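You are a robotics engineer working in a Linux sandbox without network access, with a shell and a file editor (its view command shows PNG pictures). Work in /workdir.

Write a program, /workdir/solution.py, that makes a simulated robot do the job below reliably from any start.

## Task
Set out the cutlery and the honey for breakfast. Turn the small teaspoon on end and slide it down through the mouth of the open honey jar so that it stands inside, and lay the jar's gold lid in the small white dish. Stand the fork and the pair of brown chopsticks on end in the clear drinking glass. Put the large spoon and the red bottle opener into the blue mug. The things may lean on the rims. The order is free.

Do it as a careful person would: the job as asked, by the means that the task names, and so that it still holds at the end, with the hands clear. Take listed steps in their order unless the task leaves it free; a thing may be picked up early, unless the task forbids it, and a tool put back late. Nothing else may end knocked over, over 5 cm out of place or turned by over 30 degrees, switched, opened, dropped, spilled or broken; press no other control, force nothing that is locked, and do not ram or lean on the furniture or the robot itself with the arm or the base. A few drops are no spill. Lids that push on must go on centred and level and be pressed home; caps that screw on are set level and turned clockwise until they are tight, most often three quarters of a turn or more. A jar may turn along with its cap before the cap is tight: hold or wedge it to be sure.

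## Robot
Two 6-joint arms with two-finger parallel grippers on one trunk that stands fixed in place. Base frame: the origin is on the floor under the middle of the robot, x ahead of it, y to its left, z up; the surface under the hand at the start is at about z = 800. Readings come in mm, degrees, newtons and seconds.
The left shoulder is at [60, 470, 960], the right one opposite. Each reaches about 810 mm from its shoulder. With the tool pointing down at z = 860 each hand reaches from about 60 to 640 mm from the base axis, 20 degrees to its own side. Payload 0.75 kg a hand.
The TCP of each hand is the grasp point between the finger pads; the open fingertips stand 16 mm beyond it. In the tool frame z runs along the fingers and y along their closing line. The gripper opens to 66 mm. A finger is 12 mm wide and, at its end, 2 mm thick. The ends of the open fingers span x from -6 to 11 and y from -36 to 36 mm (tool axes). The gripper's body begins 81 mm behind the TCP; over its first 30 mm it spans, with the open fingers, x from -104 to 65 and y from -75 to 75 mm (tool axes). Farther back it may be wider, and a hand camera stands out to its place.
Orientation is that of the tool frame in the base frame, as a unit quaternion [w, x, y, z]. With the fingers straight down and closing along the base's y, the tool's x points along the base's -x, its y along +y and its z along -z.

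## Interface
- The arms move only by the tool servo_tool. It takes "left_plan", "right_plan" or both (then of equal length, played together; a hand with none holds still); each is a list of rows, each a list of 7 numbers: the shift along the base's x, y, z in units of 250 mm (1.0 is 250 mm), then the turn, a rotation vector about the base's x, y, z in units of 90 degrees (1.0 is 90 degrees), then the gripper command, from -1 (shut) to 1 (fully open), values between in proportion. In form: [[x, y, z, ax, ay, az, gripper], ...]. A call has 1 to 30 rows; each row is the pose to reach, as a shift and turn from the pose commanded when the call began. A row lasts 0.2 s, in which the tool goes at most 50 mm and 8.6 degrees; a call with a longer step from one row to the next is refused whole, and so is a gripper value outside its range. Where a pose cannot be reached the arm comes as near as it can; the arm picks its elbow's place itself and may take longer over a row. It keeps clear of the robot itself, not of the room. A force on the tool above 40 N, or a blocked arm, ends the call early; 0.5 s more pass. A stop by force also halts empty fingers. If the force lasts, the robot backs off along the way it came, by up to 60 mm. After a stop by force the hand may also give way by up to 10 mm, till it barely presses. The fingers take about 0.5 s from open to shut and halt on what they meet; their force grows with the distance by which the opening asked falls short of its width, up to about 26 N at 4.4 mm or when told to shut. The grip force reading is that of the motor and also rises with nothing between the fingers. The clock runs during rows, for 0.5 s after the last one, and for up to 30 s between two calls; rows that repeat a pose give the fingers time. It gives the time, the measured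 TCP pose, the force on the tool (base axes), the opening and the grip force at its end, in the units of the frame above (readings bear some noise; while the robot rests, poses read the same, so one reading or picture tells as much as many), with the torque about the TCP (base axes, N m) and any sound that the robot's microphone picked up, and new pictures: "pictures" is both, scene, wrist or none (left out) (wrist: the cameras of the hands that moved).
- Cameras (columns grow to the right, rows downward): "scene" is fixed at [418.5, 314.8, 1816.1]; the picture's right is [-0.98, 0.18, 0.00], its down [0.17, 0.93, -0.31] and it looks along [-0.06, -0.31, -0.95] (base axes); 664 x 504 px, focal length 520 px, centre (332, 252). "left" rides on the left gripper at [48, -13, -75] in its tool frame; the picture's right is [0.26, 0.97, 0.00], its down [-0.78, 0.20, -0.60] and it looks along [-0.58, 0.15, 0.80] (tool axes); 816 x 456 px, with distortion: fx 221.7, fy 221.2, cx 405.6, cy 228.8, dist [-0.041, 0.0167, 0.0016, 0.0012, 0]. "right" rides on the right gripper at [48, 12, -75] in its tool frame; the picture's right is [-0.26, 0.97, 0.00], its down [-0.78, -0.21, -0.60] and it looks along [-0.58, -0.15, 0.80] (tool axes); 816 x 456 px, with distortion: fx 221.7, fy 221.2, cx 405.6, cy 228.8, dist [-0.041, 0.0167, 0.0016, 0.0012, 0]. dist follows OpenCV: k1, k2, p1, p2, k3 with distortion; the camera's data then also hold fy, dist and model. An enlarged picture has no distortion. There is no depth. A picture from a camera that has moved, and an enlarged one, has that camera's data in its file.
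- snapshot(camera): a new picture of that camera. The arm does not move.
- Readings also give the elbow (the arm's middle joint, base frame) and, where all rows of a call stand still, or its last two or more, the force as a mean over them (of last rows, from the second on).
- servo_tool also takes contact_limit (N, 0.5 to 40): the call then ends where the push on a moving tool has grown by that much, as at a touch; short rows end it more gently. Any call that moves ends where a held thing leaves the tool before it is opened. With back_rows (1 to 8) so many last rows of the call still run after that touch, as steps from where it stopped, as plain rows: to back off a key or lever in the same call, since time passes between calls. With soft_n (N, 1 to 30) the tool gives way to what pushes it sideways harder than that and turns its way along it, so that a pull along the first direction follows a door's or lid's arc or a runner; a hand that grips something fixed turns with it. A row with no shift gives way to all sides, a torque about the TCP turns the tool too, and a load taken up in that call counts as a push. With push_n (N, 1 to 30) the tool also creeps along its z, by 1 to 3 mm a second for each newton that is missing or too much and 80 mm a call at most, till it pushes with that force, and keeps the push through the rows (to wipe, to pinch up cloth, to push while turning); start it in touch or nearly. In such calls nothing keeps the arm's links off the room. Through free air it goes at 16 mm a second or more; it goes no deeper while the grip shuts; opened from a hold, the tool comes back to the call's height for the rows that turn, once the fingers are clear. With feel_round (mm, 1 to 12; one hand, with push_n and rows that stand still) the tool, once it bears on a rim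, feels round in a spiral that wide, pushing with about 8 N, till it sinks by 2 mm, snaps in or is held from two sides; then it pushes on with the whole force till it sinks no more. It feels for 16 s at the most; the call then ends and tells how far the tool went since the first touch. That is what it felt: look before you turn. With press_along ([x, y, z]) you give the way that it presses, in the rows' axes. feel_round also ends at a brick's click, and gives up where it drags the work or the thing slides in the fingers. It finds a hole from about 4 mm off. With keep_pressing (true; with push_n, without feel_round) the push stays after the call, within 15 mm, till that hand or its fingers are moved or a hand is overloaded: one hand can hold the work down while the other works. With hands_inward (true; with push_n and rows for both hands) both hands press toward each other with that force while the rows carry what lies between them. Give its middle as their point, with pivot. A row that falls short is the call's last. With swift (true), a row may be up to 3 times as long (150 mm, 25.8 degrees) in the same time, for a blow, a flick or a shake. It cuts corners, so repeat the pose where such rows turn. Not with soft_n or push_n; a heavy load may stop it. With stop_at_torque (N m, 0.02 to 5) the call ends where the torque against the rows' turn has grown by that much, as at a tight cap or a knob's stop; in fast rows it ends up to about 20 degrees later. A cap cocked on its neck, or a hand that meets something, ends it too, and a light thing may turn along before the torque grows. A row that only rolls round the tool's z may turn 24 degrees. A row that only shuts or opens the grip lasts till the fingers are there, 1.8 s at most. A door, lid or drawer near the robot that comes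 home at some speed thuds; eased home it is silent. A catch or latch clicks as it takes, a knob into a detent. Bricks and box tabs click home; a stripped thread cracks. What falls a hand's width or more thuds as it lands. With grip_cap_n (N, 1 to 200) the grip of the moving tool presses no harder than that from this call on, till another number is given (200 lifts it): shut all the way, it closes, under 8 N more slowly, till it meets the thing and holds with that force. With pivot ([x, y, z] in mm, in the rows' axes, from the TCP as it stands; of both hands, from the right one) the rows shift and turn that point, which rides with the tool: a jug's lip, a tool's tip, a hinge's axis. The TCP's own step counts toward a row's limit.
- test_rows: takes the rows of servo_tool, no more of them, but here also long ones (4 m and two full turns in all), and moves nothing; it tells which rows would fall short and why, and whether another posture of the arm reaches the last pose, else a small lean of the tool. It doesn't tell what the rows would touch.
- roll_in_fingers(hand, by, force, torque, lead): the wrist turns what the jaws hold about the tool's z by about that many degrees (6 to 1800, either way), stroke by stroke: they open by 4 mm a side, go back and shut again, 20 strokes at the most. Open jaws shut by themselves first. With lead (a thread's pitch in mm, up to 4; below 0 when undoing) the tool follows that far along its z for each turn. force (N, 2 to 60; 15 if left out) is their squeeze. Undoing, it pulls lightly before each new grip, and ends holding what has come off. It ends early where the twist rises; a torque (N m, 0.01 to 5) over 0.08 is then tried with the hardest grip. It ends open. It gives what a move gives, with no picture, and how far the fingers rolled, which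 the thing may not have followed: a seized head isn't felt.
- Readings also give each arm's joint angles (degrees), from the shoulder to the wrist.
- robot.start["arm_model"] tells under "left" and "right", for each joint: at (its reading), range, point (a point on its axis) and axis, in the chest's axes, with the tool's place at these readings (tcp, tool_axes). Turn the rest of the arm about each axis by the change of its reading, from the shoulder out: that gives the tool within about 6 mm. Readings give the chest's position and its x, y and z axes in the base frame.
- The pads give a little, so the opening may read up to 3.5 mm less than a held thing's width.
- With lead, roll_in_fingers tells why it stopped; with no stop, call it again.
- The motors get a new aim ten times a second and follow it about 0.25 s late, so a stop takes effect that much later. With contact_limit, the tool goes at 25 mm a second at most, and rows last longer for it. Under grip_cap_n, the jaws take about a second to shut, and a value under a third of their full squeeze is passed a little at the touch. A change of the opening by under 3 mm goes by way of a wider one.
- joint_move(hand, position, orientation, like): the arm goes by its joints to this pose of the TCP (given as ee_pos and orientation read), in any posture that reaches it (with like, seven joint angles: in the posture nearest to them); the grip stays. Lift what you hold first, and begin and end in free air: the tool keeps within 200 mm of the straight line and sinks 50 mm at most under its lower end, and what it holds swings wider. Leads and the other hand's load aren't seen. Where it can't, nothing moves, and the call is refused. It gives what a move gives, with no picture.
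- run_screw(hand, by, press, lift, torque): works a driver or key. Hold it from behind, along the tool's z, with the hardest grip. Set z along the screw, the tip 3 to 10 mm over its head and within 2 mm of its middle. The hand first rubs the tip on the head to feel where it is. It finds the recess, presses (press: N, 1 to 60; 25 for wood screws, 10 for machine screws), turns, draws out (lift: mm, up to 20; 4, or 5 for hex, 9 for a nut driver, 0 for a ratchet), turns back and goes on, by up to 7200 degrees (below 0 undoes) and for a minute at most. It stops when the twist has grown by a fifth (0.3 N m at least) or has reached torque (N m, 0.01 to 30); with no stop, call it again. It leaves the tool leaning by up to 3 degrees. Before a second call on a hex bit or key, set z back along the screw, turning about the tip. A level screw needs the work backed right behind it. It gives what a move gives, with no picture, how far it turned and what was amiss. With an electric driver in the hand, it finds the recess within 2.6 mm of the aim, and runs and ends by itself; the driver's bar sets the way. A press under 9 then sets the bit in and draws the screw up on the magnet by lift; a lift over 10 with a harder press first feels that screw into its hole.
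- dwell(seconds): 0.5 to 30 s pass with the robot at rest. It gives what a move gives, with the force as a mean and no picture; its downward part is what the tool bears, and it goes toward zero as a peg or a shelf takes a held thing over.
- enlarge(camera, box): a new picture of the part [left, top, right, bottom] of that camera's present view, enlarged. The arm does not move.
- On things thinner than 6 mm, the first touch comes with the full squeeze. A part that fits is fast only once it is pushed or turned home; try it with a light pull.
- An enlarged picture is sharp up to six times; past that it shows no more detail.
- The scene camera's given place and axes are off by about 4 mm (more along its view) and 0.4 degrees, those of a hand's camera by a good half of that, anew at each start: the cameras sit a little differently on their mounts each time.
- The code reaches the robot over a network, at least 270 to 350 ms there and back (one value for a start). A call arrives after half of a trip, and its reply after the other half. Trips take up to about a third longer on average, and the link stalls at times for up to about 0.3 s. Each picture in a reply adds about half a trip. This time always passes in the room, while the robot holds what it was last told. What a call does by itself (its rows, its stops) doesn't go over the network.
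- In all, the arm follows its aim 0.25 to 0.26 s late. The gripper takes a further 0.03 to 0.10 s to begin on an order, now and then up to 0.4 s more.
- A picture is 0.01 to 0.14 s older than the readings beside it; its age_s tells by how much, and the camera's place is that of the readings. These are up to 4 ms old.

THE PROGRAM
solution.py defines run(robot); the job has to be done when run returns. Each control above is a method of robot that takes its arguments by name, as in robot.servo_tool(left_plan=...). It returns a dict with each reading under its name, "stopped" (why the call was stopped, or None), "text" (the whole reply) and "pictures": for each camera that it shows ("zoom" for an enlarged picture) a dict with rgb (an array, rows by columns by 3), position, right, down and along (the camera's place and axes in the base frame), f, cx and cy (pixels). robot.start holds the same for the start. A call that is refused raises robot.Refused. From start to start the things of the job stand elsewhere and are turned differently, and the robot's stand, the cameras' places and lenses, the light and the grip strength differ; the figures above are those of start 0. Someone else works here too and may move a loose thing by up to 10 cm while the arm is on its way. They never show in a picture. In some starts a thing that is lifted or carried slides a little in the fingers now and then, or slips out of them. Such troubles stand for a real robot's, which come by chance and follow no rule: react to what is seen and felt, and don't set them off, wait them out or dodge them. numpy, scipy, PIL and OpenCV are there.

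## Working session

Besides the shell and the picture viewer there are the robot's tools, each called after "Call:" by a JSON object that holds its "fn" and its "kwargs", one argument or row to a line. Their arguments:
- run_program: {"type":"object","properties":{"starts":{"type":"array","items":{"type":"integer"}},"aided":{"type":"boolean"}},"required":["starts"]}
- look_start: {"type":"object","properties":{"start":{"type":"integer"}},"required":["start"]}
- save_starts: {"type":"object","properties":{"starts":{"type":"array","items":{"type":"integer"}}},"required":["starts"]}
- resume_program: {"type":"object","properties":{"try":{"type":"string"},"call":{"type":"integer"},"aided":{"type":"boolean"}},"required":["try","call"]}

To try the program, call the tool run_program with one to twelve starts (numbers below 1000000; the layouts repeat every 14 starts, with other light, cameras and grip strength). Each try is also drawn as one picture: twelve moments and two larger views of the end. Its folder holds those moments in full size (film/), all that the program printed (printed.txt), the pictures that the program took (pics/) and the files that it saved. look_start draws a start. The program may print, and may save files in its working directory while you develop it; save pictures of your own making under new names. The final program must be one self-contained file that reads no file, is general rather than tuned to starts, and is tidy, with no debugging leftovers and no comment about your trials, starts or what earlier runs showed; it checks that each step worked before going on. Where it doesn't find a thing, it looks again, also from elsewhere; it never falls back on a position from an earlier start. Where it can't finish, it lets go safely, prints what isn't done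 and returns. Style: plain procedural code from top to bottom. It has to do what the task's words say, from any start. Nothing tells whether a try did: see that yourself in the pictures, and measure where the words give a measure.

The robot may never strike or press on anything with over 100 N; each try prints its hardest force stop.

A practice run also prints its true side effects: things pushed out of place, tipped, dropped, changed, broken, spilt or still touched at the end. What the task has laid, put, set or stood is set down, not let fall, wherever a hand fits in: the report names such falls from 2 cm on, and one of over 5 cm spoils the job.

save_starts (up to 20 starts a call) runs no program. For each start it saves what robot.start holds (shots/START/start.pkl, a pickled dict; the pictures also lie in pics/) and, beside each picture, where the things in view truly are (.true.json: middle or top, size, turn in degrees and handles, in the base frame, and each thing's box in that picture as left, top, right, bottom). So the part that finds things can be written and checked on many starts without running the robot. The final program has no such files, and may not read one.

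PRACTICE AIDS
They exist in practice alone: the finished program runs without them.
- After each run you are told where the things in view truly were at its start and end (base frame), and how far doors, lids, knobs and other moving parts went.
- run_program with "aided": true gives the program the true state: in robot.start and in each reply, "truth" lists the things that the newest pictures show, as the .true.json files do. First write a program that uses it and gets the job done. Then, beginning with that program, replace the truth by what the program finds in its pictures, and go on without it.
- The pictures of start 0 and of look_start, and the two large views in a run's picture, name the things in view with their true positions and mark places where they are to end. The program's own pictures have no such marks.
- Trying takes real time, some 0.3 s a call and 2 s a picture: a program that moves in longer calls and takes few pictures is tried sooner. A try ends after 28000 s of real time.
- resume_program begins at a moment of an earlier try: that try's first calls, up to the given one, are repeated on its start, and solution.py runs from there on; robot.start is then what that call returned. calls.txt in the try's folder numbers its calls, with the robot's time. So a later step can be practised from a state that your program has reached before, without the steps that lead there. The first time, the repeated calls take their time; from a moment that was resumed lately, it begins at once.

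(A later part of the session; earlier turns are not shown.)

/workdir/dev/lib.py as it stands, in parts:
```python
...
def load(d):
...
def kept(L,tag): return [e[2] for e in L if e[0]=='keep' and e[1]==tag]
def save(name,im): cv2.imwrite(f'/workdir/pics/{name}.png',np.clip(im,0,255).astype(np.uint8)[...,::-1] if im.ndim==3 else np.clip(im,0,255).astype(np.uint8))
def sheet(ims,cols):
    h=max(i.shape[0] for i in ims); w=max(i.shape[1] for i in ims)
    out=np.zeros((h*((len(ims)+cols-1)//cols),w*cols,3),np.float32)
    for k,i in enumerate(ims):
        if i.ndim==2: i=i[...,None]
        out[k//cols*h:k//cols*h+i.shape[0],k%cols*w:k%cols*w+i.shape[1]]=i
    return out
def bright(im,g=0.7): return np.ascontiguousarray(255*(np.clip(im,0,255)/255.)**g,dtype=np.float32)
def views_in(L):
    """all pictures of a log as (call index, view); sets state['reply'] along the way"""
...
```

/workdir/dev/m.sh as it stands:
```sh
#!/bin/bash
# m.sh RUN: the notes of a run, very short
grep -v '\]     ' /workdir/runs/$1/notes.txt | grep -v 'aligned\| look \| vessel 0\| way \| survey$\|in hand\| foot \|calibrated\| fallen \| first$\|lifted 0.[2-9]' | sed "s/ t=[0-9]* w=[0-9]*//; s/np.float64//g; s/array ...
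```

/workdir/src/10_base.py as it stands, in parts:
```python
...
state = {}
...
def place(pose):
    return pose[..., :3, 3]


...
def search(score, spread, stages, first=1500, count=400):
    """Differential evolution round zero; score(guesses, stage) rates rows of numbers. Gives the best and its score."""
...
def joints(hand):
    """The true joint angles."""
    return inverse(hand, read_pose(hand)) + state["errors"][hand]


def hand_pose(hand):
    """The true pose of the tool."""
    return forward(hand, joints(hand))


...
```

Call:
{"fn": "run_program", "kwargs": {
  "starts": [54,55,56,57,58,59,60,61,62,63],
  "aided": true
}}

```text
start 54: the program ran to its end; ended at 624 s after 308 calls; force stops 0; side effects: none; picture: runs/016_start54/film.png
truly, at the start (base frame, mm): teaspoon middle [380.0, -100.0, 807.0], turned -90.0 degrees; honey jar top [623.0, -80.0, 804.0], turned -143.0 degrees; fork middle [338.0, 169.0, 811.0], turned 0.0 degrees; tumbler top [467.0, 43.0, 812.0], turned -95.0 degrees; chopsticks middle [290.0, 17.0, 804.0], turned -109.0 degrees; bottle opener middle [283.0, -205.0, 812.0], turned -126.0 degrees; mug top [572.0, -303.0, 807.0], turned 81.0 degrees; spoon middle [360.0, -318.0, 809.0], turned 0.0 degrees; lid middle [310.0, 250.0, 807.0], turned -90.0 degrees; dip dish middle [431.0, 299.0, 815.0], turned 150.0 degrees; tumbler middle [467.0, 43.0, 846.0], turned -95.0 degrees; mug middle [575.0, -285.0, 847.0], turned 81.0 degrees; honey jar middle [623.0, -80.0, 848.0], turned -143.0 degrees
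truly, at the end (base frame, mm): teaspoon middle [629.0, -69.0, 871.0], turned -117.0 degrees; honey jar top [623.0, -80.0, 804.0], turned -143.0 degrees; fork middle [472.0, 12.0, 890.0], turned 99.0 degrees; tumbler top [467.0, 43.0, 812.0], turned -95.0 degrees; chopsticks middle [449.0, 7.0, 903.0], turned 62.0 degrees; bottle opener middle [577.0, -295.0, 871.0], turned 177.0 degrees; mug top [572.0, -303.0, 807.0], turned 81.0 degrees; spoon middle [572.0, -289.0, 890.0], turned 70.0 degrees; lid middle [431.0, 299.0, 818.0], turned -76.0 degrees; dip dish middle [431.0, 299.0, 815.0], turned 150.0 degrees; mug middle [575.0, -285.0, 847.0], turned 81.0 degrees
truly, parts that move: kitchen scale tare button slides from 0 (shut) to 2 (open) mm: -0 at the start, -0 to -0 on the way, -0 at the end; kettle switch turns from 0 (shut) to 14 (open) degrees: 0 at the start, 0 to 0 on the way, 0 at the end; carton flap turns from 0 (shut) to 170 (open) degrees: 0 at the start, 0 to 0 on the way, 0 at the end; front dust tab turns from 0 (shut) to 150 (open) degrees: -0 at the start, -0 to -0 on the way, -0 at the end
Done: everything is in its place.

start 55: the program ran to its end; ended at 601 s after 305 calls; force stops 0; side effects: none; picture: runs/016_start55/film.png
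truly, at the start (base frame, mm): teaspoon middle [464.0, -36.0, 807.0], turned 79.0 degrees; honey jar top [564.0, 13.0, 804.0], turned -156.0 degrees; fork middle [430.0, 220.0, 811.0], turned -90.0 degrees; tumbler top [511.0, 121.0, 812.0], turned -79.0 degrees; chopsticks middle [335.0, 116.0, 804.0], turned -62.0 degrees; bottle opener middle [372.0, -177.0, 812.0], turned 177.0 degrees; mug top [583.0, -179.0, 807.0], turned 88.0 degrees; spoon middle [514.0, -261.0, 809.0], turned -1.0 degrees; lid middle [360.0, 350.0, 807.0], turned -90.0 degrees; dip dish middle [486.0, 439.0, 815.0], turned 120.0 degrees; tumbler middle [511.0, 121.0, 846.0], turned -79.0 degrees; honey jar middle [564.0, 13.0, 848.0], turned -156.0 degrees; mug middle [584.0, -161.0, 847.0], turned 88.0 degrees; large folded baking paper sheet middle [632.0, 375.0, 800.0]
truly, at the end (base frame, mm): teaspoon middle [574.0, 13.0, 869.0], turned -171.0 degrees; honey jar top [564.0, 13.0, 804.0], turned -156.0 degrees; fork middle [542.0, 121.0, 890.0], turned -180.0 degrees; tumbler top [511.0, 121.0, 812.0], turned -79.0 degrees; chopsticks middle [550.0, 134.0, 905.0], turned -162.0 degrees; bottle opener middle [590.0, -176.0, 870.0], turned 153.0 degrees; mug top [584.0, -180.0, 807.0], turned 85.0 degrees; spoon middle [595.0, -186.0, 898.0], turned -141.0 degrees; lid middle [489.0, 438.0, 818.0], turned -75.0 degrees; dip dish middle [486.0, 439.0, 815.0], turned 120.0 degrees
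truly, parts that move: kitchen scale tare button slides from 0 (shut) to 2 (open) mm: -0 at the start, -0 to -0 on the way, -0 at the end; front dust tab turns from 0 (shut) to 150 (open) degrees: -0 at the start, -0 to -0 on the way, -0 at the end; carton flap turns from 0 (shut) to 170 (open) degrees: 0 at the start, 0 to 0 on the way, 0 at the end; kettle switch turns from 0 (shut) to 14 (open) degrees: 0 at the start, 0 to 0 on the way, 0 at the end
Done: everything is in its place.

start 56: the program ran to its end; ended at 652 s after 313 calls; force stops 0; side effects: none; picture: runs/016_start56/film.png
truly, at the start (base frame, mm): teaspoon middle [496.0, -40.0, 807.0], turned 115.0 degrees; honey jar top [593.0, -22.0, 804.0], turned 171.0 degrees; fork middle [430.0, 220.0, 811.0], turned -90.0 degrees; tumbler top [517.0, 105.0, 812.0], turned -27.0 degrees; chopsticks middle [386.0, 163.0, 804.0], turned 95.0 degrees; bottle opener middle [317.0, -101.0, 812.0], turned 92.0 degrees; mug top [544.0, -166.0, 807.0], turned -94.0 degrees; spoon middle [401.0, -208.0, 809.0], turned 93.0 degrees; lid middle [360.0, 350.0, 807.0], turned -90.0 degrees; dip dish middle [501.0, 299.0, 815.0], turned 94.0 degrees; tumbler middle [517.0, 105.0, 846.0], turned -27.0 degrees; mug middle [543.0, -184.0, 847.0], turned -94.0 degrees; honey jar middle [593.0, -22.0, 848.0], turned 171.0 degrees; large folded baking paper sheet middle [632.0, 375.0, 800.0]
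truly, at the end (base frame, mm): teaspoon middle [603.0, -18.0, 870.0], turned -166.0 degrees; honey jar top [593.0, -22.0, 804.0], turned 171.0 degrees; fork middle [548.0, 106.0, 890.0], turned -179.0 degrees; tumbler top [517.0, 105.0, 812.0], turned -27.0 degrees; chopsticks middle [557.0, 98.0, 908.0], turned -171.0 degrees; bottle opener middle [548.0, -163.0, 870.0], turned -176.0 degrees; mug top [544.0, -166.0, 807.0], turned -94.0 degrees; spoon middle [574.0, -173.0, 882.0], turned 8.0 degrees; lid middle [501.0, 299.0, 818.0], turned -89.0 degrees; dip dish middle [501.0, 299.0, 815.0], turned 94.0 degrees
truly, parts that move: kitchen scale tare button slides from 0 (shut) to 2 (open) mm: -0 at the start, -0 to -0 on the way, -0 at the end; carton flap turns from 0 (shut) to 170 (open) degrees: 0 at the start, 0 to 0 on the way, 0 at the end; front dust tab turns from 0 (shut) to 150 (open) degrees: -0 at the start, -0 to -0 on the way, -0 at the end
Done: everything is in its place.

start 57: the program ran to its end; ended at 779 s after 365 calls; force stops 0; side effects: none; picture: runs/016_start57/film.png
truly, at the start (base frame, mm): teaspoon middle [289.0, -149.0, 807.0], turned 25.0 degrees; honey jar top [547.0, -120.0, 804.0], turned -168.0 degrees; fork middle [366.0, 91.0, 811.0], turned -91.0 degrees; tumbler top [444.0, 37.0, 812.0], turned 108.0 degrees; chopsticks middle [313.0, 59.0, 804.0], turned 94.0 degrees; bottle opener middle [290.0, -304.0, 812.0], turned 119.0 degrees; mug top [566.0, -241.0, 807.0], turned 23.0 degrees; spoon middle [433.0, -332.0, 809.0], turned -83.0 degrees; lid middle [310.0, 250.0, 807.0], turned -90.0 degrees; dip dish middle [419.0, 322.0, 815.0], turned 36.0 degrees; tumbler middle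 [444.0, 37.0, 846.0], turned 108.0 degrees; honey jar middle [547.0, -120.0, 848.0], turned -168.0 degrees; mug middle [582.0, -234.0, 847.0], turned 23.0 degrees
truly, at the end (base frame, mm): teaspoon middle [554.0, -108.0, 872.0], turned -128.0 degrees; honey jar top [547.0, -120.0, 804.0], turned -168.0 degrees; fork middle [475.0, 34.0, 891.0], turned 177.0 degrees; tumbler top [444.0, 37.0, 812.0], turned 108.0 degrees; chopsticks middle [484.0, 48.0, 908.0], turned 176.0 degrees; bottle opener middle [572.0, -237.0, 870.0], turned 169.0 degrees; mug top [566.0, -241.0, 807.0], turned 23.0 degrees; spoon middle [594.0, -252.0, 881.0], turned -4.0 degrees; lid middle [418.0, 321.0, 818.0], turned -74.0 degrees; dip dish middle [419.0, 322.0, 815.0], turned 37.0 degrees
truly, parts that move: kitchen scale tare button slides from 0 (shut) to 2 (open) mm: -0 at the start, -0 to -0 on the way, -0 at the end; kettle switch turns from 0 (shut) to 14 (open) degrees: 0 at the start, 0 to 0 on the way, 0 at the end; carton flap turns from 0 (shut) to 170 (open) degrees: 0 at the start, 0 to 0 on the way, 0 at the end; front dust tab turns from 0 (shut) to 150 (open) degrees: -0 at the start, -0 to -0 on the way, -0 at the end; top drawer slides from 0 (shut) to 595 (open) mm: 0 at the start, 0 to 0 on the way, 0 at the end
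Done: everything is in its place.

start 58: the program ran to its end; ended at 681 s after 328 calls; force stops 0; side effects: none; picture: runs/016_start58/film.png
truly, at the start (base frame, mm): teaspoon middle [500.0, -136.0, 807.0], turned 79.0 degrees; honey jar top [596.0, -60.0, 804.0], turned 61.0 degrees; fork middle [480.0, 170.0, 811.0], turned -90.0 degrees; tumbler top [579.0, 87.0, 812.0], turned -94.0 degrees; chopsticks middle [375.0, 136.0, 804.0], turned 80.0 degrees; bottle opener middle [375.0, -194.0, 812.0], turned 79.0 degrees; mug top [619.0, -190.0, 807.0], turned -8.0 degrees; spoon middle [532.0, -284.0, 809.0], turned -1.0 degrees; lid middle [410.0, 300.0, 807.0], turned -90.0 degrees; dip dish middle [560.0, 270.0, 815.0], turned -90.0 degrees; tumbler middle [579.0, 87.0, 846.0], turned -94.0 degrees; honey jar middle [596.0, -60.0, 848.0], turned 61.0 degrees
truly, at the end (base frame, mm): teaspoon middle [609.0, -61.0, 871.0], turned -177.0 degrees; honey jar top [596.0, -60.0, 804.0], turned 61.0 degrees; fork middle [610.0, 91.0, 890.0], turned -175.0 degrees; tumbler top [579.0, 87.0, 812.0], turned -94.0 degrees; chopsticks middle [619.0, 81.0, 909.0], turned -172.0 degrees; bottle opener middle [624.0, -187.0, 870.0], turned 169.0 degrees; mug top [619.0, -190.0, 807.0], turned -8.0 degrees; spoon middle [646.0, -203.0, 882.0], turned -4.0 degrees; lid middle [559.0, 270.0, 818.0], turned -88.0 degrees; dip dish middle [560.0, 270.0, 815.0], turned -90.0 degrees
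truly, parts that move: kitchen scale tare button slides from 0 (shut) to 2 (open) mm: -0 at the start, -0 to -0 on the way, -0 at the end; kettle switch turns from 0 (shut) to 14 (open) degrees: 0 at the start, 0 to 0 on the way, 0 at the end; carton flap turns from 0 (shut) to 170 (open) degrees: 0 at the start, 0 to 0 on the way, 0 at the end; front dust tab turns from 0 (shut) to 150 (open) degrees: -0 at the start, -0 to -0 on the way, -0 at the end
Done: everything is in its place.

start 59: the program ran to its end; ended at 701 s after 342 calls; force stops 1, the hardest at 40 N; side effects: none; picture: runs/016_start59/film.png
truly, at the start (base frame, mm): teaspoon middle [430.0, 0.0, 807.0], turned -90.0 degrees; honey jar top [509.0, 34.0, 804.0], turned -4.0 degrees; fork middle [425.0, 192.0, 811.0], turned 94.0 degrees; tumbler top [509.0, 135.0, 812.0], turned -167.0 degrees; chopsticks middle [340.0, 166.0, 804.0], turned 87.0 degrees; bottle opener middle [360.0, -54.0, 812.0], turned 77.0 degrees; mug top [654.0, -96.0, 807.0], turned 69.0 degrees; spoon middle [551.0, -265.0, 809.0], turned -127.0 degrees; lid middle [360.0, 350.0, 807.0], turned -90.0 degrees; dip dish middle [487.0, 423.0, 815.0], turned 83.0 degrees; tumbler middle [509.0, 135.0, 846.0], turned -167.0 degrees; honey jar middle [509.0, 34.0, 848.0], turned -4.0 degrees; mug middle [660.0, -79.0, 847.0], turned 69.0 degrees
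truly, at the end (base frame, mm): teaspoon middle [522.0, 34.0, 871.0], turned -163.0 degrees; honey jar top [509.0, 34.0, 804.0], turned -4.0 degrees; fork middle [519.0, 106.0, 890.0], turned 109.0 degrees; tumbler top [509.0, 135.0, 812.0], turned -167.0 degrees; chopsticks middle [504.0, 94.0, 904.0], turned 84.0 degrees; bottle opener middle [658.0, -91.0, 870.0], turned -170.0 degrees; mug top [654.0, -96.0, 807.0], turned 69.0 degrees; spoon middle [685.0, -97.0, 882.0], turned 13.0 degrees; lid middle [487.0, 421.0, 817.0], turned -71.0 degrees; dip dish middle [487.0, 421.0, 815.0], turned 84.0 degrees
truly, parts that move: kitchen scale tare button slides from 0 (shut) to 2 (open) mm: -0 at the start, -0 to -0 on the way, -0 at the end; carton flap turns from 0 (shut) to 170 (open) degrees: 0 at the start, 0 to 0 on the way, 0 at the end; kettle switch turns from 0 (shut) to 14 (open) degrees: 0 at the start, 0 to 0 on the way, 0 at the end; front dust tab turns from 0 (shut) to 150 (open) degrees: -0 at the start, -0 to -0 on the way, -0 at the end
Done: everything is in its place.

start 60: the program ran to its end; ended at 634 s after 312 calls; force stops 0; side effects: none; picture: runs/016_start60/film.png
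truly, at the start (base frame, mm): teaspoon middle [340.0, -41.0, 807.0], turned -11.0 degrees; honey jar top [551.0, -64.0, 804.0], turned 134.0 degrees; fork middle [384.0, 125.0, 811.0], turned -91.0 degrees; tumbler top [467.0, 53.0, 812.0], turned -65.0 degrees; chopsticks middle [310.0, 129.0, 804.0], turned -85.0 degrees; bottle opener middle [315.0, -167.0, 812.0], turned 110.0 degrees; mug top [594.0, -219.0, 807.0], turned -46.0 degrees; spoon middle [412.0, -226.0, 809.0], turned 91.0 degrees; lid middle [310.0, 300.0, 807.0], turned -90.0 degrees; dip dish middle [460.0, 270.0, 815.0], turned -90.0 degrees; tumbler middle [467.0, 53.0, 846.0], turned -65.0 degrees; honey jar middle [551.0, -64.0, 848.0], turned 134.0 degrees; mug middle [606.0, -232.0, 847.0], turned -46.0 degrees
truly, at the end (base frame, mm): teaspoon middle [556.0, -53.0, 870.0], turned -115.0 degrees; honey jar top [551.0, -64.0, 804.0], turned 134.0 degrees; fork middle [497.0, 46.0, 890.0], turned 165.0 degrees; tumbler top [467.0, 53.0, 812.0], turned -65.0 degrees; chopsticks middle [503.0, 32.0, 908.0], turned 168.0 degrees; bottle opener middle [599.0, -214.0, 870.0], turned 175.0 degrees; mug top [594.0, -219.0, 807.0], turned -46.0 degrees; spoon middle [623.0, -227.0, 881.0], turned 3.0 degrees; lid middle [460.0, 271.0, 817.0], turned -89.0 degrees; dip dish middle [460.0, 271.0, 815.0], turned -89.0 degrees; large folded baking paper sheet middle [582.0, 325.0, 800.0]
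truly, parts that move: kitchen scale tare button slides from 0 (shut) to 2 (open) mm: -0 at the start, -0 to -0 on the way, -0 at the end; kettle switch turns from 0 (shut) to 14 (open) degrees: 0 at the start, 0 to 0 on the way, 0 at the end; carton flap turns from 0 (shut) to 170 (open) degrees: 0 at the start, 0 to 0 on the way, 0 at the end; front dust tab turns from 0 (shut) to 150 (open) degrees: -0 at the start, -0 to -0 on the way, -0 at the end
Done: everything is in its place.

start 61: the program ran to its end; ended at 867 s after 404 calls; force stops 0; side effects: none; picture: runs/016_start61/film.png
truly, at the start (base frame, mm): teaspoon middle [398.0, -81.0, 807.0], turned -11.0 degrees; honey jar top [645.0, -62.0, 804.0], turned -145.0 degrees; fork middle [411.0, 145.0, 811.0], turned 88.0 degrees; tumbler top [515.0, 54.0, 812.0], turned -81.0 degrees; chopsticks middle [344.0, 96.0, 804.0], turned -85.0 degrees; bottle opener middle [348.0, -205.0, 812.0], turned 136.0 degrees; mug top [530.0, -170.0, 807.0], turned 0.0 degrees; spoon middle [552.0, -304.0, 809.0], turned 42.0 degrees; lid middle [360.0, 300.0, 807.0], turned -90.0 degrees; dip dish middle [493.0, 212.0, 815.0], turned -100.0 degrees; mug middle [548.0, -170.0, 847.0], turned 0.0 degrees; tumbler middle [515.0, 54.0, 846.0], turned -81.0 degrees; honey jar middle [645.0, -62.0, 848.0], turned -145.0 degrees
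truly, at the end (base frame, mm): teaspoon middle [640.0, -64.0, 874.0], turned 2.0 degrees; honey jar top [645.0, -62.0, 804.0], turned -145.0 degrees; fork middle [546.0, 60.0, 890.0], turned -168.0 degrees; tumbler top [515.0, 54.0, 812.0], turned -81.0 degrees; chopsticks middle [553.0, 57.0, 908.0], turned 178.0 degrees; bottle opener middle [538.0, -176.0, 873.0], turned 163.0 degrees; mug top [530.0, -170.0, 807.0], turned 0.0 degrees; spoon middle [560.0, -164.0, 883.0], turned -15.0 degrees; lid middle [493.0, 213.0, 818.0], turned -90.0 degrees; dip dish middle [493.0, 213.0, 815.0], turned -99.0 degrees
truly, parts that move: kitchen scale tare button slides from 0 (shut) to 2 (open) mm: -0 at the start, -0 to -0 on the way, -0 at the end; carton flap turns from 0 (shut) to 170 (open) degrees: 0 at the start, 0 to 0 on the way, 0 at the end; front dust tab turns from 0 (shut) to 150 (open) degrees: -0 at the start, -0 to -0 on the way, -0 at the end; kettle switch turns from 0 (shut) to 14 (open) degrees: 0 at the start, 0 to 0 on the way, 0 at the end
Done: everything is in its place.

start 62: the program ran to its end; ended at 606 s after 295 calls; force stops 0; side effects: none; picture: runs/016_start62/film.png
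truly, at the start (base frame, mm): teaspoon middle [372.0, -68.0, 807.0], turned 72.0 degrees; honey jar top [600.0, -49.0, 804.0], turned 74.0 degrees; fork middle [386.0, 144.0, 811.0], turned 91.0 degrees; tumbler top [470.0, 80.0, 812.0], turned -90.0 degrees; chopsticks middle [283.0, 112.0, 804.0], turned -94.0 degrees; bottle opener middle [258.0, -169.0, 812.0], turned -91.0 degrees; mug top [494.0, -282.0, 807.0], turned 56.0 degrees; spoon middle [361.0, -270.0, 809.0], turned 58.0 degrees; lid middle [310.0, 300.0, 807.0], turned -90.0 degrees; dip dish middle [426.0, 315.0, 815.0], turned 168.0 degrees; tumbler middle [470.0, 80.0, 846.0], turned -90.0 degrees; mug middle [504.0, -267.0, 847.0], turned 56.0 degrees; honey jar middle [600.0, -49.0, 848.0], turned 74.0 degrees
truly, at the end (base frame, mm): teaspoon middle [614.0, -48.0, 871.0], turned -152.0 degrees; honey jar top [600.0, -49.0, 804.0], turned 74.0 degrees; fork middle [458.0, 50.0, 891.0], turned 71.0 degrees; tumbler top [470.0, 79.0, 812.0], turned -90.0 degrees; chopsticks middle [471.0, 37.0, 908.0], turned 72.0 degrees; bottle opener middle [499.0, -280.0, 870.0], turned -124.0 degrees; mug top [494.0, -282.0, 807.0], turned 56.0 degrees; spoon middle [505.0, -253.0, 882.0], turned 59.0 degrees; lid middle [425.0, 316.0, 818.0], turned -74.0 degrees; dip dish middle [426.0, 315.0, 815.0], turned 169.0 degrees; mug middle [504.0, -267.0, 847.0], turned 56.0 degrees; large folded baking paper sheet middle [582.0, 325.0, 800.0]
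truly, parts that move: kitchen scale tare button slides from 0 (shut) to 2 (open) mm: -0 at the start, -0 to -0 on the way, -0 at the end; carton flap turns from 0 (shut) to 170 (open) degrees: 0 at the start, 0 to 0 on the way, 0 at the end; front dust tab turns from 0 (shut) to 150 (open) degrees: -0 at the start, -0 to -0 on the way, -0 at the end; kettle switch turns from 0 (shut) to 14 (open) degrees: 0 at the start, 0 to 0 on the way, 0 at the end
Done: everything is in its place.

start 63: the program ran to its end; ended at 618 s after 303 calls; force stops 0; side effects: dip dish tipped; honey jar/cap on the floor; dip dish was pushed out of place; dip dish was dropped, not set down; picture: runs/016_start63/film.png
truly, at the start (base frame, mm): teaspoon middle [430.0, 0.0, 807.0], turned -90.0 degrees; honey jar top [522.0, -14.0, 804.0], turned 67.0 degrees; fork middle [430.0, 220.0, 811.0], turned -90.0 degrees; tumbler top [527.0, 143.0, 812.0], turned 9.0 degrees; chopsticks middle [374.0, 151.0, 804.0], turned -87.0 degrees; bottle opener middle [404.0, -156.0, 812.0], turned 32.0 degrees; mug top [581.0, -226.0, 807.0], turned 173.0 degrees; spoon middle [371.0, -252.0, 809.0], turned 177.0 degrees; lid middle [360.0, 350.0, 807.0], turned -90.0 degrees; dip dish middle [490.0, 398.0, 815.0], turned 128.0 degrees; honey jar middle [522.0, -14.0, 848.0], turned 67.0 degrees; tumbler middle [527.0, 143.0, 846.0], turned 9.0 degrees; mug middle [563.0, -224.0, 847.0], turned 173.0 degrees
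truly, at the end (base frame, mm): teaspoon middle [533.0, -20.0, 870.0], turned 170.0 degrees; honey jar top [522.0, -14.0, 804.0], turned 67.0 degrees; fork middle [559.0, 139.0, 891.0], turned -179.0 degrees; tumbler top [527.0, 143.0, 812.0], turned 9.0 degrees; chopsticks middle [566.0, 158.0, 908.0], turned -177.0 degrees; bottle opener middle [583.0, -220.0, 870.0], turned -106.0 degrees; mug top [581.0, -226.0, 807.0], turned 173.0 degrees; spoon middle [587.0, -221.0, 893.0], turned 70.0 degrees; lid middle [314.0, 367.0, 7.0], turned -119.0 degrees; dip dish middle [247.0, 483.0, 15.0], turned 165.0 degrees
truly, parts that move: kitchen scale tare button slides from 0 (shut) to 2 (open) mm: -0 at the start, -0 to -0 on the way, -0 at the end; front dust tab turns from 0 (shut) to 150 (open) degrees: -0 at the start, -0 to -0 on the way, -0 at the end; carton flap turns from 0 (shut) to 170 (open) degrees: 0 at the start, 0 to 0 on the way, 0 at the end; kettle switch turns from 0 (shut) to 14 (open) degrees: 0 at the start, 0 to 0 on the way, 0 at the end
Done: everything is in its place.
```

```bash
cd /workdir; cp -r src old/src_016; cat > dev/t78.py <<'EOF'
import pickle,sys,numpy as np
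d,name=sys.argv[1:3]
f=open(f'/workdir/runs/{d}/log.pkl','rb'); n=-1; last=None; R={}
while True:
    try: e=pickle.load(f)
    except Exception: break
    if e[0] in('image','keep'): continue
    n+=1; r=e[2]
    if isinstance(r,str): continue
    if 'left_ee_pos' in r: R=r
    for t in r.get('truth') or []:
        if t['name']==name and 'centre' in t:
            if last is None or np.abs(np.subtract(t['centre'],last)).max()>2: print(n,e[0],R['t'],t['centre'],t['tilt'],R['left_ee_pos'],R['right_ee_pos']); last=t['centre']
            seen=n
print('last seen',seen)
EOF
python3 dev/t78.py 016_start63 'dip dish'; dev/m.sh 016_start63 | head -30; grep -B6 -A8 stopped runs/016_start59/notes.txt | cut -c1-200
```

```text
0 start 0.0 [490.0, 398.0, 815.0] 0 [263.2, 123.5, 1103.8] [281.5, -70.5, 1101.2]
62 servo_tool 150.8 [488.0, 398.0, 863.0] 1 [489.0, 398.3, 882.1] [356.5, 175.8, 981.6]
66 servo_tool 155.8 [202.0, 474.0, 108.0] 131 [266.8, 481.8, 1060.7] [356.7, 175.7, 981.2]
67 servo_tool 161.7 [247.0, 483.0, 15.0] 180 [265.9, 481.8, 1060.1] [264.0, -482.8, 1054.3]
last seen 303
[38] lid t 0 r 0 b 0 e0 x 0 left c 0.3
[49] shut 58.7 59.0
[65] in vessel lid 0.18 err[ 2.9 -5.4 -48.2]
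[74] in vessel lid 0.03 err[183.3 31.8 812.6]
[77] strays []
[80] teaspoon e1 x 27 t 14 r 0 b 0 left c 0.8
[92] shut 8.0 9.0
[94] lifted 0.00 8.0
[96] swing 3
[114] in vessel teaspoon 0.17 err[ 6.2 -1.6 2.5]
[119] strays []
[122] bottle opener e1 x 30 t 14 r 0 b 0 right c 0.7
[133] shut 21.5 23.6
[137] swing 6
[158] in vessel bottle opener 0.28 err[ 3.2 -0.1 1.3]
[163] strays []
[166] large spoon e-1 x 112 t 14 r 180 b 0 right c 3.7
[177] shut 5.0 6.9
[181] swing 7
[201] in vessel large spoon 0.13 err[-22.7 18. 8.3]
[210] in vessel large spoon 0.15 err[ 0.9 20.6 -0. ]
[213] strays []
[216] fork e1 x 84 t 14 r 0 b 0 left c 0.3
[227] shut 7.4 6.9
[231] swing 2
[251] in vessel fork 0.23 err[ 0.4 -1.3 -0. ]
[256] strays []
[259] chopsticks e1 x 112 t 14 r 180 b 0 left c 2.4
[271] shut 11.3 12.8
[275] swing 2
[59 t=146 w=409]  vessel 0.31 [0.6 0.3 0. ] err[-3.1 -2.2  0. ]
[59 t=146 w=409]  way az 50 cost 0.4 room 58
[65 t=157 w=425]  in hand 0.41 0.42 58.5 [-0.3 -0.   0.5] [ 0.2 -0.3  0. ] err[-3.8 -0.4  0.4]
[65 t=157 w=425]  foot [ 2.2  1.1 29.4]
[66 t=160 w=428]      down 0 [ 0.4 -0.7 -0.1] 5.5
[71 t=164 w=439]  in vessel lid 0.37 err[-3.4 -1.1 -0.2]
[73 t=170 w=443]  stopped servo_tool stopped in row 3 (right hand): the force on the tool passed its limit at 40 N (the readings are from after the
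[76 t=171 w=448]      lid []
[76 t=171 w=448]  strays []
[80 t=179 w=460]      again mug 0.69
[80 t=179 w=461]      bottle opener [(0.54, 0.46)]
[80 t=179 w=462]      again jar 0.28
[80 t=179 w=464]      again glass 0.19
[80 t=179 w=465]      chopsticks [(0.7, 0.46)]
[80 t=179 w=467]      large spoon [(0.57, 0.33)]
--
[98 t=231 w=551]  look 0.53 wide 0.53 at 1 err[-2.3  0.6  0. ]
[100 t=236 w=557]      down -2 [0.6 0.7 0.8] 7.4
[102 t=239 w=561]  shut 1.1 9.0 [4.5 5.7 8.5]
[104 t=241 w=567]  lifted 0.35 1.2
[106 t=241 w=576]  in hand 0.20 0.21 1.2 [ 0.4  0.8 -0.6] [-3.  -0.3 -0.5] err[-1.6 -2.4 -0.4]
[106 t=241 w=576]  swing 2
[107 t=241 w=591]  stopped servo_tool stopped in row 18 (right hand): the held thing left the tool; the commanded pose is now the measured one
[112 t=260 w=608]      again mug 0.69
[112 t=260 w=609]      bottle opener [(0.54, 0.46)]
[112 t=260 w=612]      again jar 0.28
[112 t=260 w=614]      again glass 0.19
[112 t=260 w=615]      chopsticks [(0.7, 0.46)]
[112 t=260 w=616]      large spoon [(0.57, 0.33)]
[112 t=260 w=617]      fork [(0.57, 0.38)]
[112 t=260 w=618]      teaspoon [(0.49, 0.36)]
```

View /workdir/runs/016_start63/film.png

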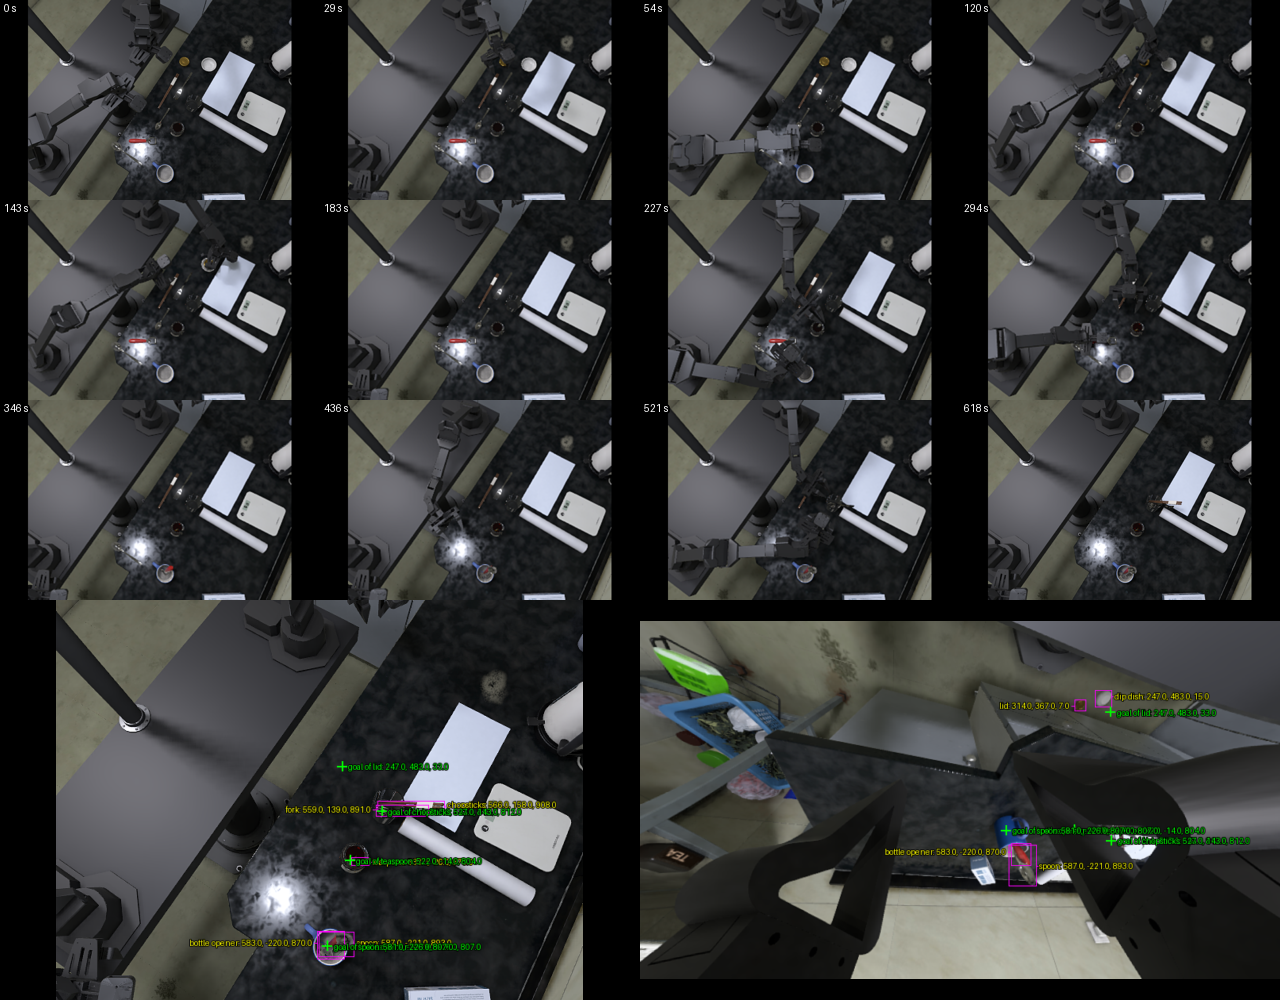

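```bash
cd /workdir && cat > dev/t79.py <<'EOF'
exec(open('/workdir/dev/lib.py').read())
L=load('016_start63'); state['errors']=kept(L,'errors')[-1]
n=0
for e in L[1:]:
    if e[0]=='keep': continue
    n+=1
    if 56<=n<=66 and e[0]=='servo_tool':
        r=state['reply']=e[2]; T={t['name']:t for t in r['truth'] if 'centre' in t}
        print(n,place(hand_pose('left')),hand_pose('left')[:3,2]*57.3,r['left_opening'],r['left_finger_force'],r['left_wrist_force'],[(T[k]['centre'],T[k]['tilt']) for k in('lid','dip dish') if k in T])
V=[v for n,v in views_in(L) if n in (60,61,63,64,65,59,58)]
print([v['camera'] for v in V])
save('d63',sheet([cv2.resize(bright(v['rgb']),(560,330)) for v in V[-4:]],2))
print([t for t in L[0][2]['truth'] if t['name'] in('dip dish','lid')][:3])
EOF
OMP_NUM_THREADS=1 python3 dev/t79.py; grep -n 'foot\|down\| way ' runs/016_start63/notes.txt | head -5
```

```text
57 [494.6 396.5 879.5] [  0.8   0.9 -57.3] 58.7 22.4 [19.4, -2.9, -1.6] [([490.0, 397.0, 866.0], 1), ([490.0, 398.0, 815.0], 0)]
58 [494.2 395.8 851.4] [  0.9   0.5 -57.3] 58.7 21.8 [3.1, -1.0, 6.0] [([490.0, 396.0, 838.0], 1), ([490.0, 398.0, 815.0], 0)]
60 [492.7 396.5 835.5] [  0.9   0.5 -57.3] 58.7 21.6 [-4.5, 0.1, 3.8] [([488.0, 396.0, 822.0], 1), ([490.0, 398.0, 815.0], 0)]
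61 [492.6 396.6 835.1] [  0.8   0.5 -57.3] 61.1 0.0 [3.6, 0.1, 1.8] [([489.0, 397.0, 818.0], 4), ([490.0, 397.0, 815.0], 0)]
62 [490.9 397.1 882.6] [  0.1   0.8 -57.3] 61.1 0.0 [-1.8, -0.2, -10.9] [([487.0, 398.0, 866.0], 4), ([488.0, 398.0, 863.0], 1)]
66 [ 269.   479.5 1062.2] [  9.2  -5.1 -56.3] 62.8 0.1 [11.9, -0.5, 4.8] [([242.0, 407.0, 145.0], 36), ([202.0, 474.0, 108.0], 131)]
['left', 'scene', 'right', 'left']
[{'name': 'lid', 'centre': [360.0, 350.0, 807.0], 'size': [60.0, 59.0, 14.0], 'yaw': -90.0, 'tilt': 0, 'foot_top_z': [800.0, 814.0]}, {'name': 'dip dish', 'centre': [490.0, 398.0, 815.0], 'size': [85.0, 83.0, 30.0], 'yaw': 128.0, 'tilt': 0, 'foot_top_z': [800.0, 830.0]}]
18:[47 t=124 w=380]      down 0 [ 0.2  0.6 -0.7] 6.9
23:[56 t=137 w=411]  way az 38 cost 0.4 room 58
25:[59 t=143 w=420]  foot [ 1.  -1.  30.5]
26:[60 t=146 w=423]      down 0 [-0.7 -0.  -1.6] 3.8
46:[89 t=208 w=518]      down -2 [ 0.5  0.5 -1.5] 9.6
```

View /workdir/pics/d63.png

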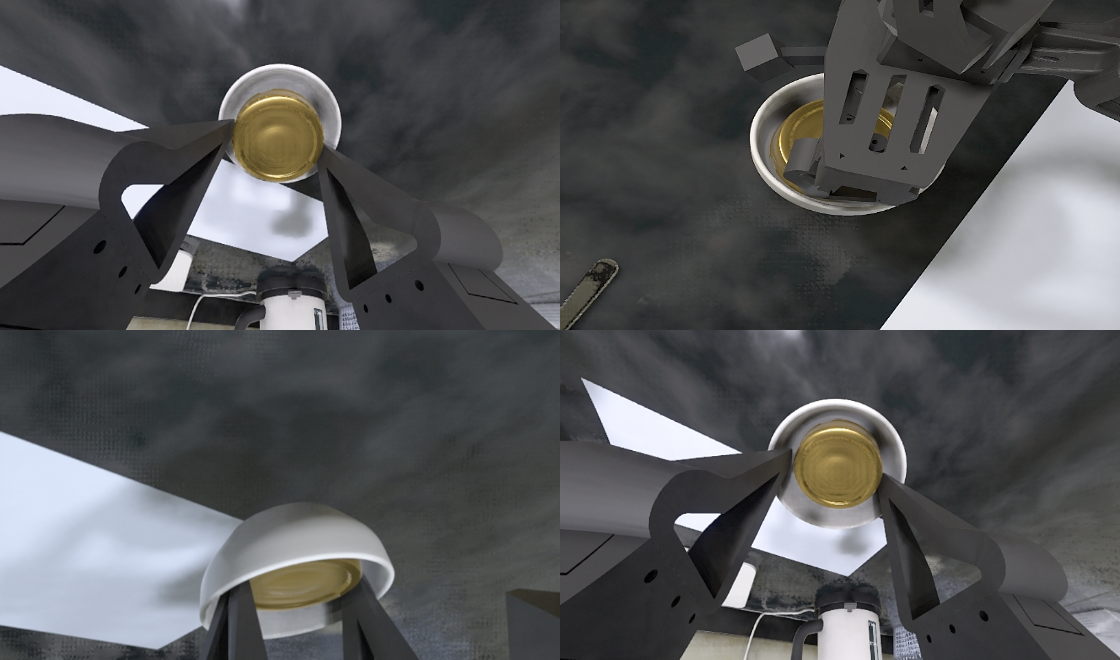

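```bash
cd /workdir && cat > dev/t80.py <<'EOF'
import pickle,sys,re,numpy as np
rows=[]
for d in sys.argv[1:]:
    try: f=open(f'/workdir/runs/{d}/log.pkl','rb'); notes=open(f'/workdir/runs/{d}/notes.txt').read()
    except Exception: continue
    k=re.search(r"\[(\d+) t[^\n]*\]  foot",notes)
    if not k: continue
    n=int(k[1]); C=[]; T={}
    while len(C)<n+8:
        try: e=pickle.load(f)
        except Exception: break
        if e[0] in('image','keep'): continue
        r=e[2] if isinstance(e[2],dict) else {}
        for t in r.get('truth') or []:
            if 'centre' in t: T[t['name']]=t
        C.append((e[0],e[1],dict(T),{k:v for k,v in r.items() if k not in('pictures','truth')}))
    while not(C[n][0]=='servo_tool' and list(C[n][1].values())[0][-1][6]>-0.99): n+=1
    h=list(C[n][1])[0][:-5]; L=lambda i:C[i][2]['lid']; D=lambda i:np.array(C[i][2]['dip dish']['centre'])
    rows.append((L(n-1)['centre'][2],'%s z%d t%d off%.0f -> z%d t%d o%.1f %.1f moved %.0f'%(d[1:].replace('_start','/'),L(n-1)['centre'][2],L(n-1)['tilt'],np.linalg.norm((L(n-1)['centre']-D(n-1))[:2]),L(n+1)['centre'][2],L(n+1)['tilt'],C[n][3][h+'_opening'],C[n+1][3][h+'_opening'],np.linalg.norm(D(n+1)-D(n-3)))))
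print(' | '.join(r[1] for r in sorted(rows)))
EOF
python3 dev/t80.py $(ls runs | grep '^01[03456]')
```

```text
16/63 z822 t1 off3 -> z866 t4 o61.1 61.1 moved 48 | 16/59 z823 t1 off2 -> z817 t1 o61.4 61.4 moved 2 | 10/31 z824 t0 off3 -> z818 t3 o60.9 60.9 moved 2 | 14/43 z824 t0 off3 -> z818 t5 o63.3 63.3 moved 0 | 15/50 z824 t1 off3 -> z818 t5 o63.5 63.5 moved 1 | 10/19 z825 t1 off4 -> z818 t6 o63.5 63.5 moved 1 | 10/22 z825 t2 off1 -> z818 t2 o63.7 63.7 moved 0 | 13/25 z825 t1 off0 -> z818 t3 o63.2 63.2 moved 0 | 13/29 z825 t0 off2 -> z818 t2 o63.5 63.5 moved 1 | 13/32 z825 t1 off1 -> z818 t4 o63.0 63.0 moved 0 | 15/48 z825 t2 off0 -> z818 t1 o62.6 62.6 moved 0 | 16/58 z825 t2 off2 -> z818 t2 o63.6 63.6 moved 0 | 16/60 z825 t1 off1 -> z817 t1 o63.5 63.5 moved 1 | 10/16 z826 t1 off1 -> z817 t2 o63.3 63.3 moved 0 | 10/20 z826 t3 off2 -> z818 t5 o63.7 63.7 moved 0 | 10/21 z826 t0 off1 -> z818 t3 o63.2 63.2 moved 0 | 13/26 z826 t1 off1 -> z818 t4 o63.3 63.3 moved 0 | 13/28 z826 t1 off1 -> z818 t2 o63.1 63.1 moved 0 | 14/36 z826 t1 off2 -> z818 t4 o62.0 62.0 moved 0 | 14/44 z826 t1 off3 -> z817 t4 o63.5 63.5 moved 2 | 15/47 z826 t2 off1 -> z818 t4 o63.5 63.5 moved 0 | 15/49 z826 t0 off1 -> z817 t1 o62.4 62.4 moved 0 | 15/51 z826 t1 off1 -> z818 t1 o62.7 62.7 moved 0 | 15/52 z826 t1 off1 -> z818 t3 o63.4 63.4 moved 0 | 16/54 z826 t1 off1 -> z818 t1 o63.3 63.3 moved 0 | 16/55 z826 t1 off3 -> z818 t7 o63.6 63.6 moved 0 | 16/57 z826 t1 off3 -> z818 t6 o63.2 63.2 moved 0 | 16/61 z826 t1 off1 -> z818 t2 o63.3 63.3 moved 1 | 16/62 z826 t2 off0 -> z818 t5 o63.4 63.4 moved 0 | 10/18 z827 t0 off2 -> z818 t4 o63.3 63.3 moved 0 | 10/23 z827 t1 off2 -> z818 t5 o63.2 63.2 moved 0 | 13/27 z827 t1 off2 -> z818 t5 o63.2 63.2 moved 0 | 13/33 z827 t1 off2 -> z818 t5 o62.7 62.7 moved 0 | 15/46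 z827 t1 off2 -> z818 t3 o63.1 63.1 moved 0 | 13/30 z828 t0 off1 -> z817 t1 o63.5 63.5 moved 0 | 15/53 z828 t1 off2 -> z818 t4 o63.5 63.5 moved 1 | 16/56 z828 t0 off1 -> z818 t2 o63.4 63.4 moved 0
```

```bash
cd /workdir && cat > dev/t81.py <<'EOF'
exec(open('/workdir/dev/lib.py').read())
L=load(sys.argv[1]); state['errors']=kept(L,'errors')[-1]; a,b=map(int,sys.argv[2:4]); h=sys.argv[4]
n=0
for e in L[1:]:
    if e[0]=='keep': continue
    n+=1
    if a<=n<=b and e[0]=='servo_tool':
        r=state['reply']=e[2]; T={t['name']:t for t in r.get('truth') or [] if 'centre' in t}
        print(n,list(e[1])[0][0],len(list(e[1].values())[0]),place(hand_pose(h)),hand_pose(h)[:3,2]*57.3,joints(h),r[h+'_opening'],r[h+'_wrist_force'],[(T[k]['centre'],T[k]['tilt']) for k in sys.argv[5:] if k in T],(r['stopped'] or '')[:260])
EOF
OMP_NUM_THREADS=1 python3 dev/t81.py 016_start59 40 76 right | grep ' r '; OMP_NUM_THREADS=1 python3 dev/t81.py 016_start59 96 107 right teaspoon; grep "teaspoon {" runs/016_start59/notes.txt
```

```text
40 r 26 [350.2 199.  985.6] [ 21.8  38.2 -36.7] [68.2 54.1 31.  -8.5 45.4 11.3] 66.0 [-13.6, -35.0, -6.2] [] 
73 r 26 [359.1 187.6 982.3] [ 21.8  36.8 -38.1] [67.1 52.7 33.2 -8.  46.3 10.1] 66.0 [-14.8, -32.5, -5.1] [] stopped in row 3 (right hand): the force on the tool passed its limit at 40 N (the readings are from after the stop); the commanded pose is now the measured one
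97 r 7 [441.  -12.7 846.2] [ -1.2  12.  -56. ] [ 47.2  51.6  49.6   9.6  71.  -49.7] 31.2 [5.8, 4.4, 5.4] [([447.0, -57.0, 807.0], 13)] 
99 r 4 [440.5 -14.4 827.4] [ -1.   11.5 -56.1] [ 47.2  52.6  51.3   9.2  68.6 -50.3] 31.2 [1.2, 1.4, 5.3] [([447.0, -57.0, 807.0], 13)] 
100 r 4 [441.8 -13.5 818.1] [ -0.8  12.  -56. ] [ 47.2  53.2  52.    9.6  66.7 -51. ] 31.1 [-2.4, -3.0, 7.4] [([447.0, -57.0, 807.0], 13)] 
101 r 2 [443.3 -11.8 818.3] [ -0.3  12.  -56. ] [ 47.3  53.5  51.4   9.2  66.7 -50.8] 31.0 [-20.7, -22.4, 3.4] [([447.0, -57.0, 807.0], 13)] 
102 r 5 [445.6  -8.5 825.8] [  0.5  13.  -55.8] [ 47.3  52.9  51.2   9.3  66.2 -50.7] 1.1 [1.2, -0.2, 9.6] [([449.0, -55.0, 810.0], 72)] 
103 r 6 [436.7 -17.5 831.1] [ -2.2  10.4 -56.3] [ 47.3  52.5  50.6   9.2  70.9 -50. ] 1.2 [7.3, 7.3, -7.4] [([442.0, -64.0, 814.0], 86)] 
107 r 18 [508.9 -65.3 951.5] [ 35.5  -9.7 -43.9] [ 53.5  42.8  53.8 -39.2  71.3  28.6] 0.0 [-14.4, -17.4, -5.5] [([492.0, -98.0, 807.0], 16)] stopped in row 18 (right hand): the held thing left the tool; the commanded pose is now the measured one
[91 t=209 w=519]  teaspoon {'end': 1, 'x': 27, 'tilt': -12, 'roll': 180, 'bank': 0, 'hand': 'right'} cost 9.5
[119 t=287 w=652]  teaspoon {'end': 1, 'x': 27, 'tilt': 14, 'roll': 0, 'bank': 0, 'hand': 'right'} cost 1.6
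```

```bash
cd /workdir && cat > dev/t82.py <<'EOF'
import re,sys,glob,numpy as np
R={}
for d in sys.argv[1:]:
    try: N=open(f'/workdir/runs/{d}/notes.txt').read().splitlines()
    except Exception: continue
    for k,l in enumerate(N):
        m=re.search(r"\]  (lid|teaspoon|bottle opener|large spoon|fork|chopsticks) (no plan )?(\{.*\})",l)
        if m: name=m[1]; hold=eval(m[3],{'np':np})
        m=re.search(r"\]  shut ([\d.]+) ([\d.]+) \[(.*)\]",l)
        if m:
            rest=re.split(r"survey",'\n'.join(N[k:]))[0]; sw=re.search(r'swing (\d+)',rest)
            R.setdefault(name,[]).append((float(m[1])-float(m[2]),np.array(m[3].split(),float),d[1:].replace('_start','/'),hold,'OUT' if 'left the tool' in rest else 'ok' if 'in vessel' in rest else 'down',sw and sw[1]))
for n,v in R.items():
    g=np.array([x[0] for x in v]); z=np.array([x[1] for x in v]); print(n,len(v),'gap',np.percentile(g,[5,25,50,75,95]).round(1),'z',np.percentile(z[:,2],[5,50,95]).round(1))
    for x in v:
        if x[0]<np.median(g)-1.2 or abs(x[1][2])>2.5 or np.linalg.norm(x[1][:2])>3.5 or x[4]=='OUT': print('    %.1f'%x[0],x[1],x[2],*[x[3][k] for k in('x','tilt','roll','bank')],x[3]['hand'][0],x[4],x[5] or '')
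EOF
python3 dev/t82.py $(ls runs | grep '^01[03456]')
```

```text
lid 37 gap [-0.8 -0.7 -0.5 -0.4 -0.3] z [-0.8  0.2  1. ]
    -0.5 [ 0.9 -0.5  2.6] 15/47 0 0 0 0 l ok 
teaspoon 49 gap [-4.4 -1.6 -1.5 -1.3 -1. ] z [-1.4 -0.2  3.3]
    -1.6 [-0.3  0.8  0.5] 10/23 18 -3 180 0 r OUT 
    -4.8 [ 1.  -1.2 -0.3] 10/23 70.0 -12 180 19 r down 
    -1.2 [-0.6  1.4 -0.5] 14/43 18 6 180 0 r OUT 
    22.0 [ 9.1 12.7 77. ] 14/43 27 22 180 0 r down 
    -3.9 [ 2.2 -1.2 -1.5] 15/49 27 14 0 0 l down 44
    -7.2 [ 0.7  0.8 -0.5] 15/49 27 -12 180 0 l ok 7
    -1.3 [0.2 0.5 3.7] 15/52 70 -6 0 0 r down 4
    -1.4 [-0.6 -1.   2.6] 16/56 27 14 0 0 r ok 2
    -1.2 [ 1.2  1.1 -1.4] 16/57 18 6 180 0 r OUT 6
    -7.9 [4.5 5.7 8.5] 16/59 27 -12 180 0 r OUT 2
bottle opener 41 gap [-2.7 -2.3 -2.1 -1.8 -1.5] z [-1.1  0.2  1.5]
    -1.8 [-0.7  0.   0.2] 10/16 30 14 0 0 r OUT 
    -2.1 [ 0.2 -0.9  0.4] 10/19 30 14 0 0 r OUT 
    -2.2 [-0.  -0.   0.4] 13/33 30 14 0 0 r OUT 
    -1.6 [-1.3  0.   1. ] 16/58 30 14 0 0 r OUT 5
large spoon 46 gap [-3.9 -2.6 -2.1 -1.9 -1.3] z [-2.4 -0.2  1.5]
    -3.9 [-1.2 -1.4 -2. ] 10/16 114 -3 0 0 r down 
    -4.3 [-1.7  1.2 -2.3] 10/16 114 -3 0 0 r ok 
    -4.3 [ 4.6 -4.9 -1.5] 10/19 114 -3 180 0 r ok 
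    -3.4 [ 0.8 -0.2  0.5] 10/21 114 14 0 0 r ok 
    -1.6 [ 0.6  0.9 -0.1] 13/32 112 14 180 0 r OUT 
    -3.9 [ 0.3 -2.4 -4.6] 13/33 112 6 180 0 r ok 
    -3.6 [-1.8  2.9 -2. ] 15/47 112 6 180 0 r down 31
    -3.8 [-1.4 -2.8 -4.9] 16/57 112 22 180 0 r ok 9
    -2.0 [0.8 3.4 3.6] 16/61 112 6 180 0 r ok 
fork 40 gap [-0.1  0.1  0.2  0.3  0.6] z [-1.4  0.2  1.6]
    0.2 [-0.3  0.6  1.7] 13/33 84 14 0 0 l OUT 
    0.5 [-1.7 -1.7 -2.8] 13/33 84 6 180 0 l ok 
    0.2 [-0.1  0.  -0.1] 15/49 84 14 0 0 l OUT 3
    -0.1 [ 2.3 -0.6  3. ] 16/59 84 6 0 -10 l ok 4
chopsticks 40 gap [-1.9 -1.7 -1.6 -1.5 -1.4] z [-1.2  0.1  1.8]
    -1.9 [-0.5  0.7  1.8] 10/23 112 14 180 0 l OUT 
```

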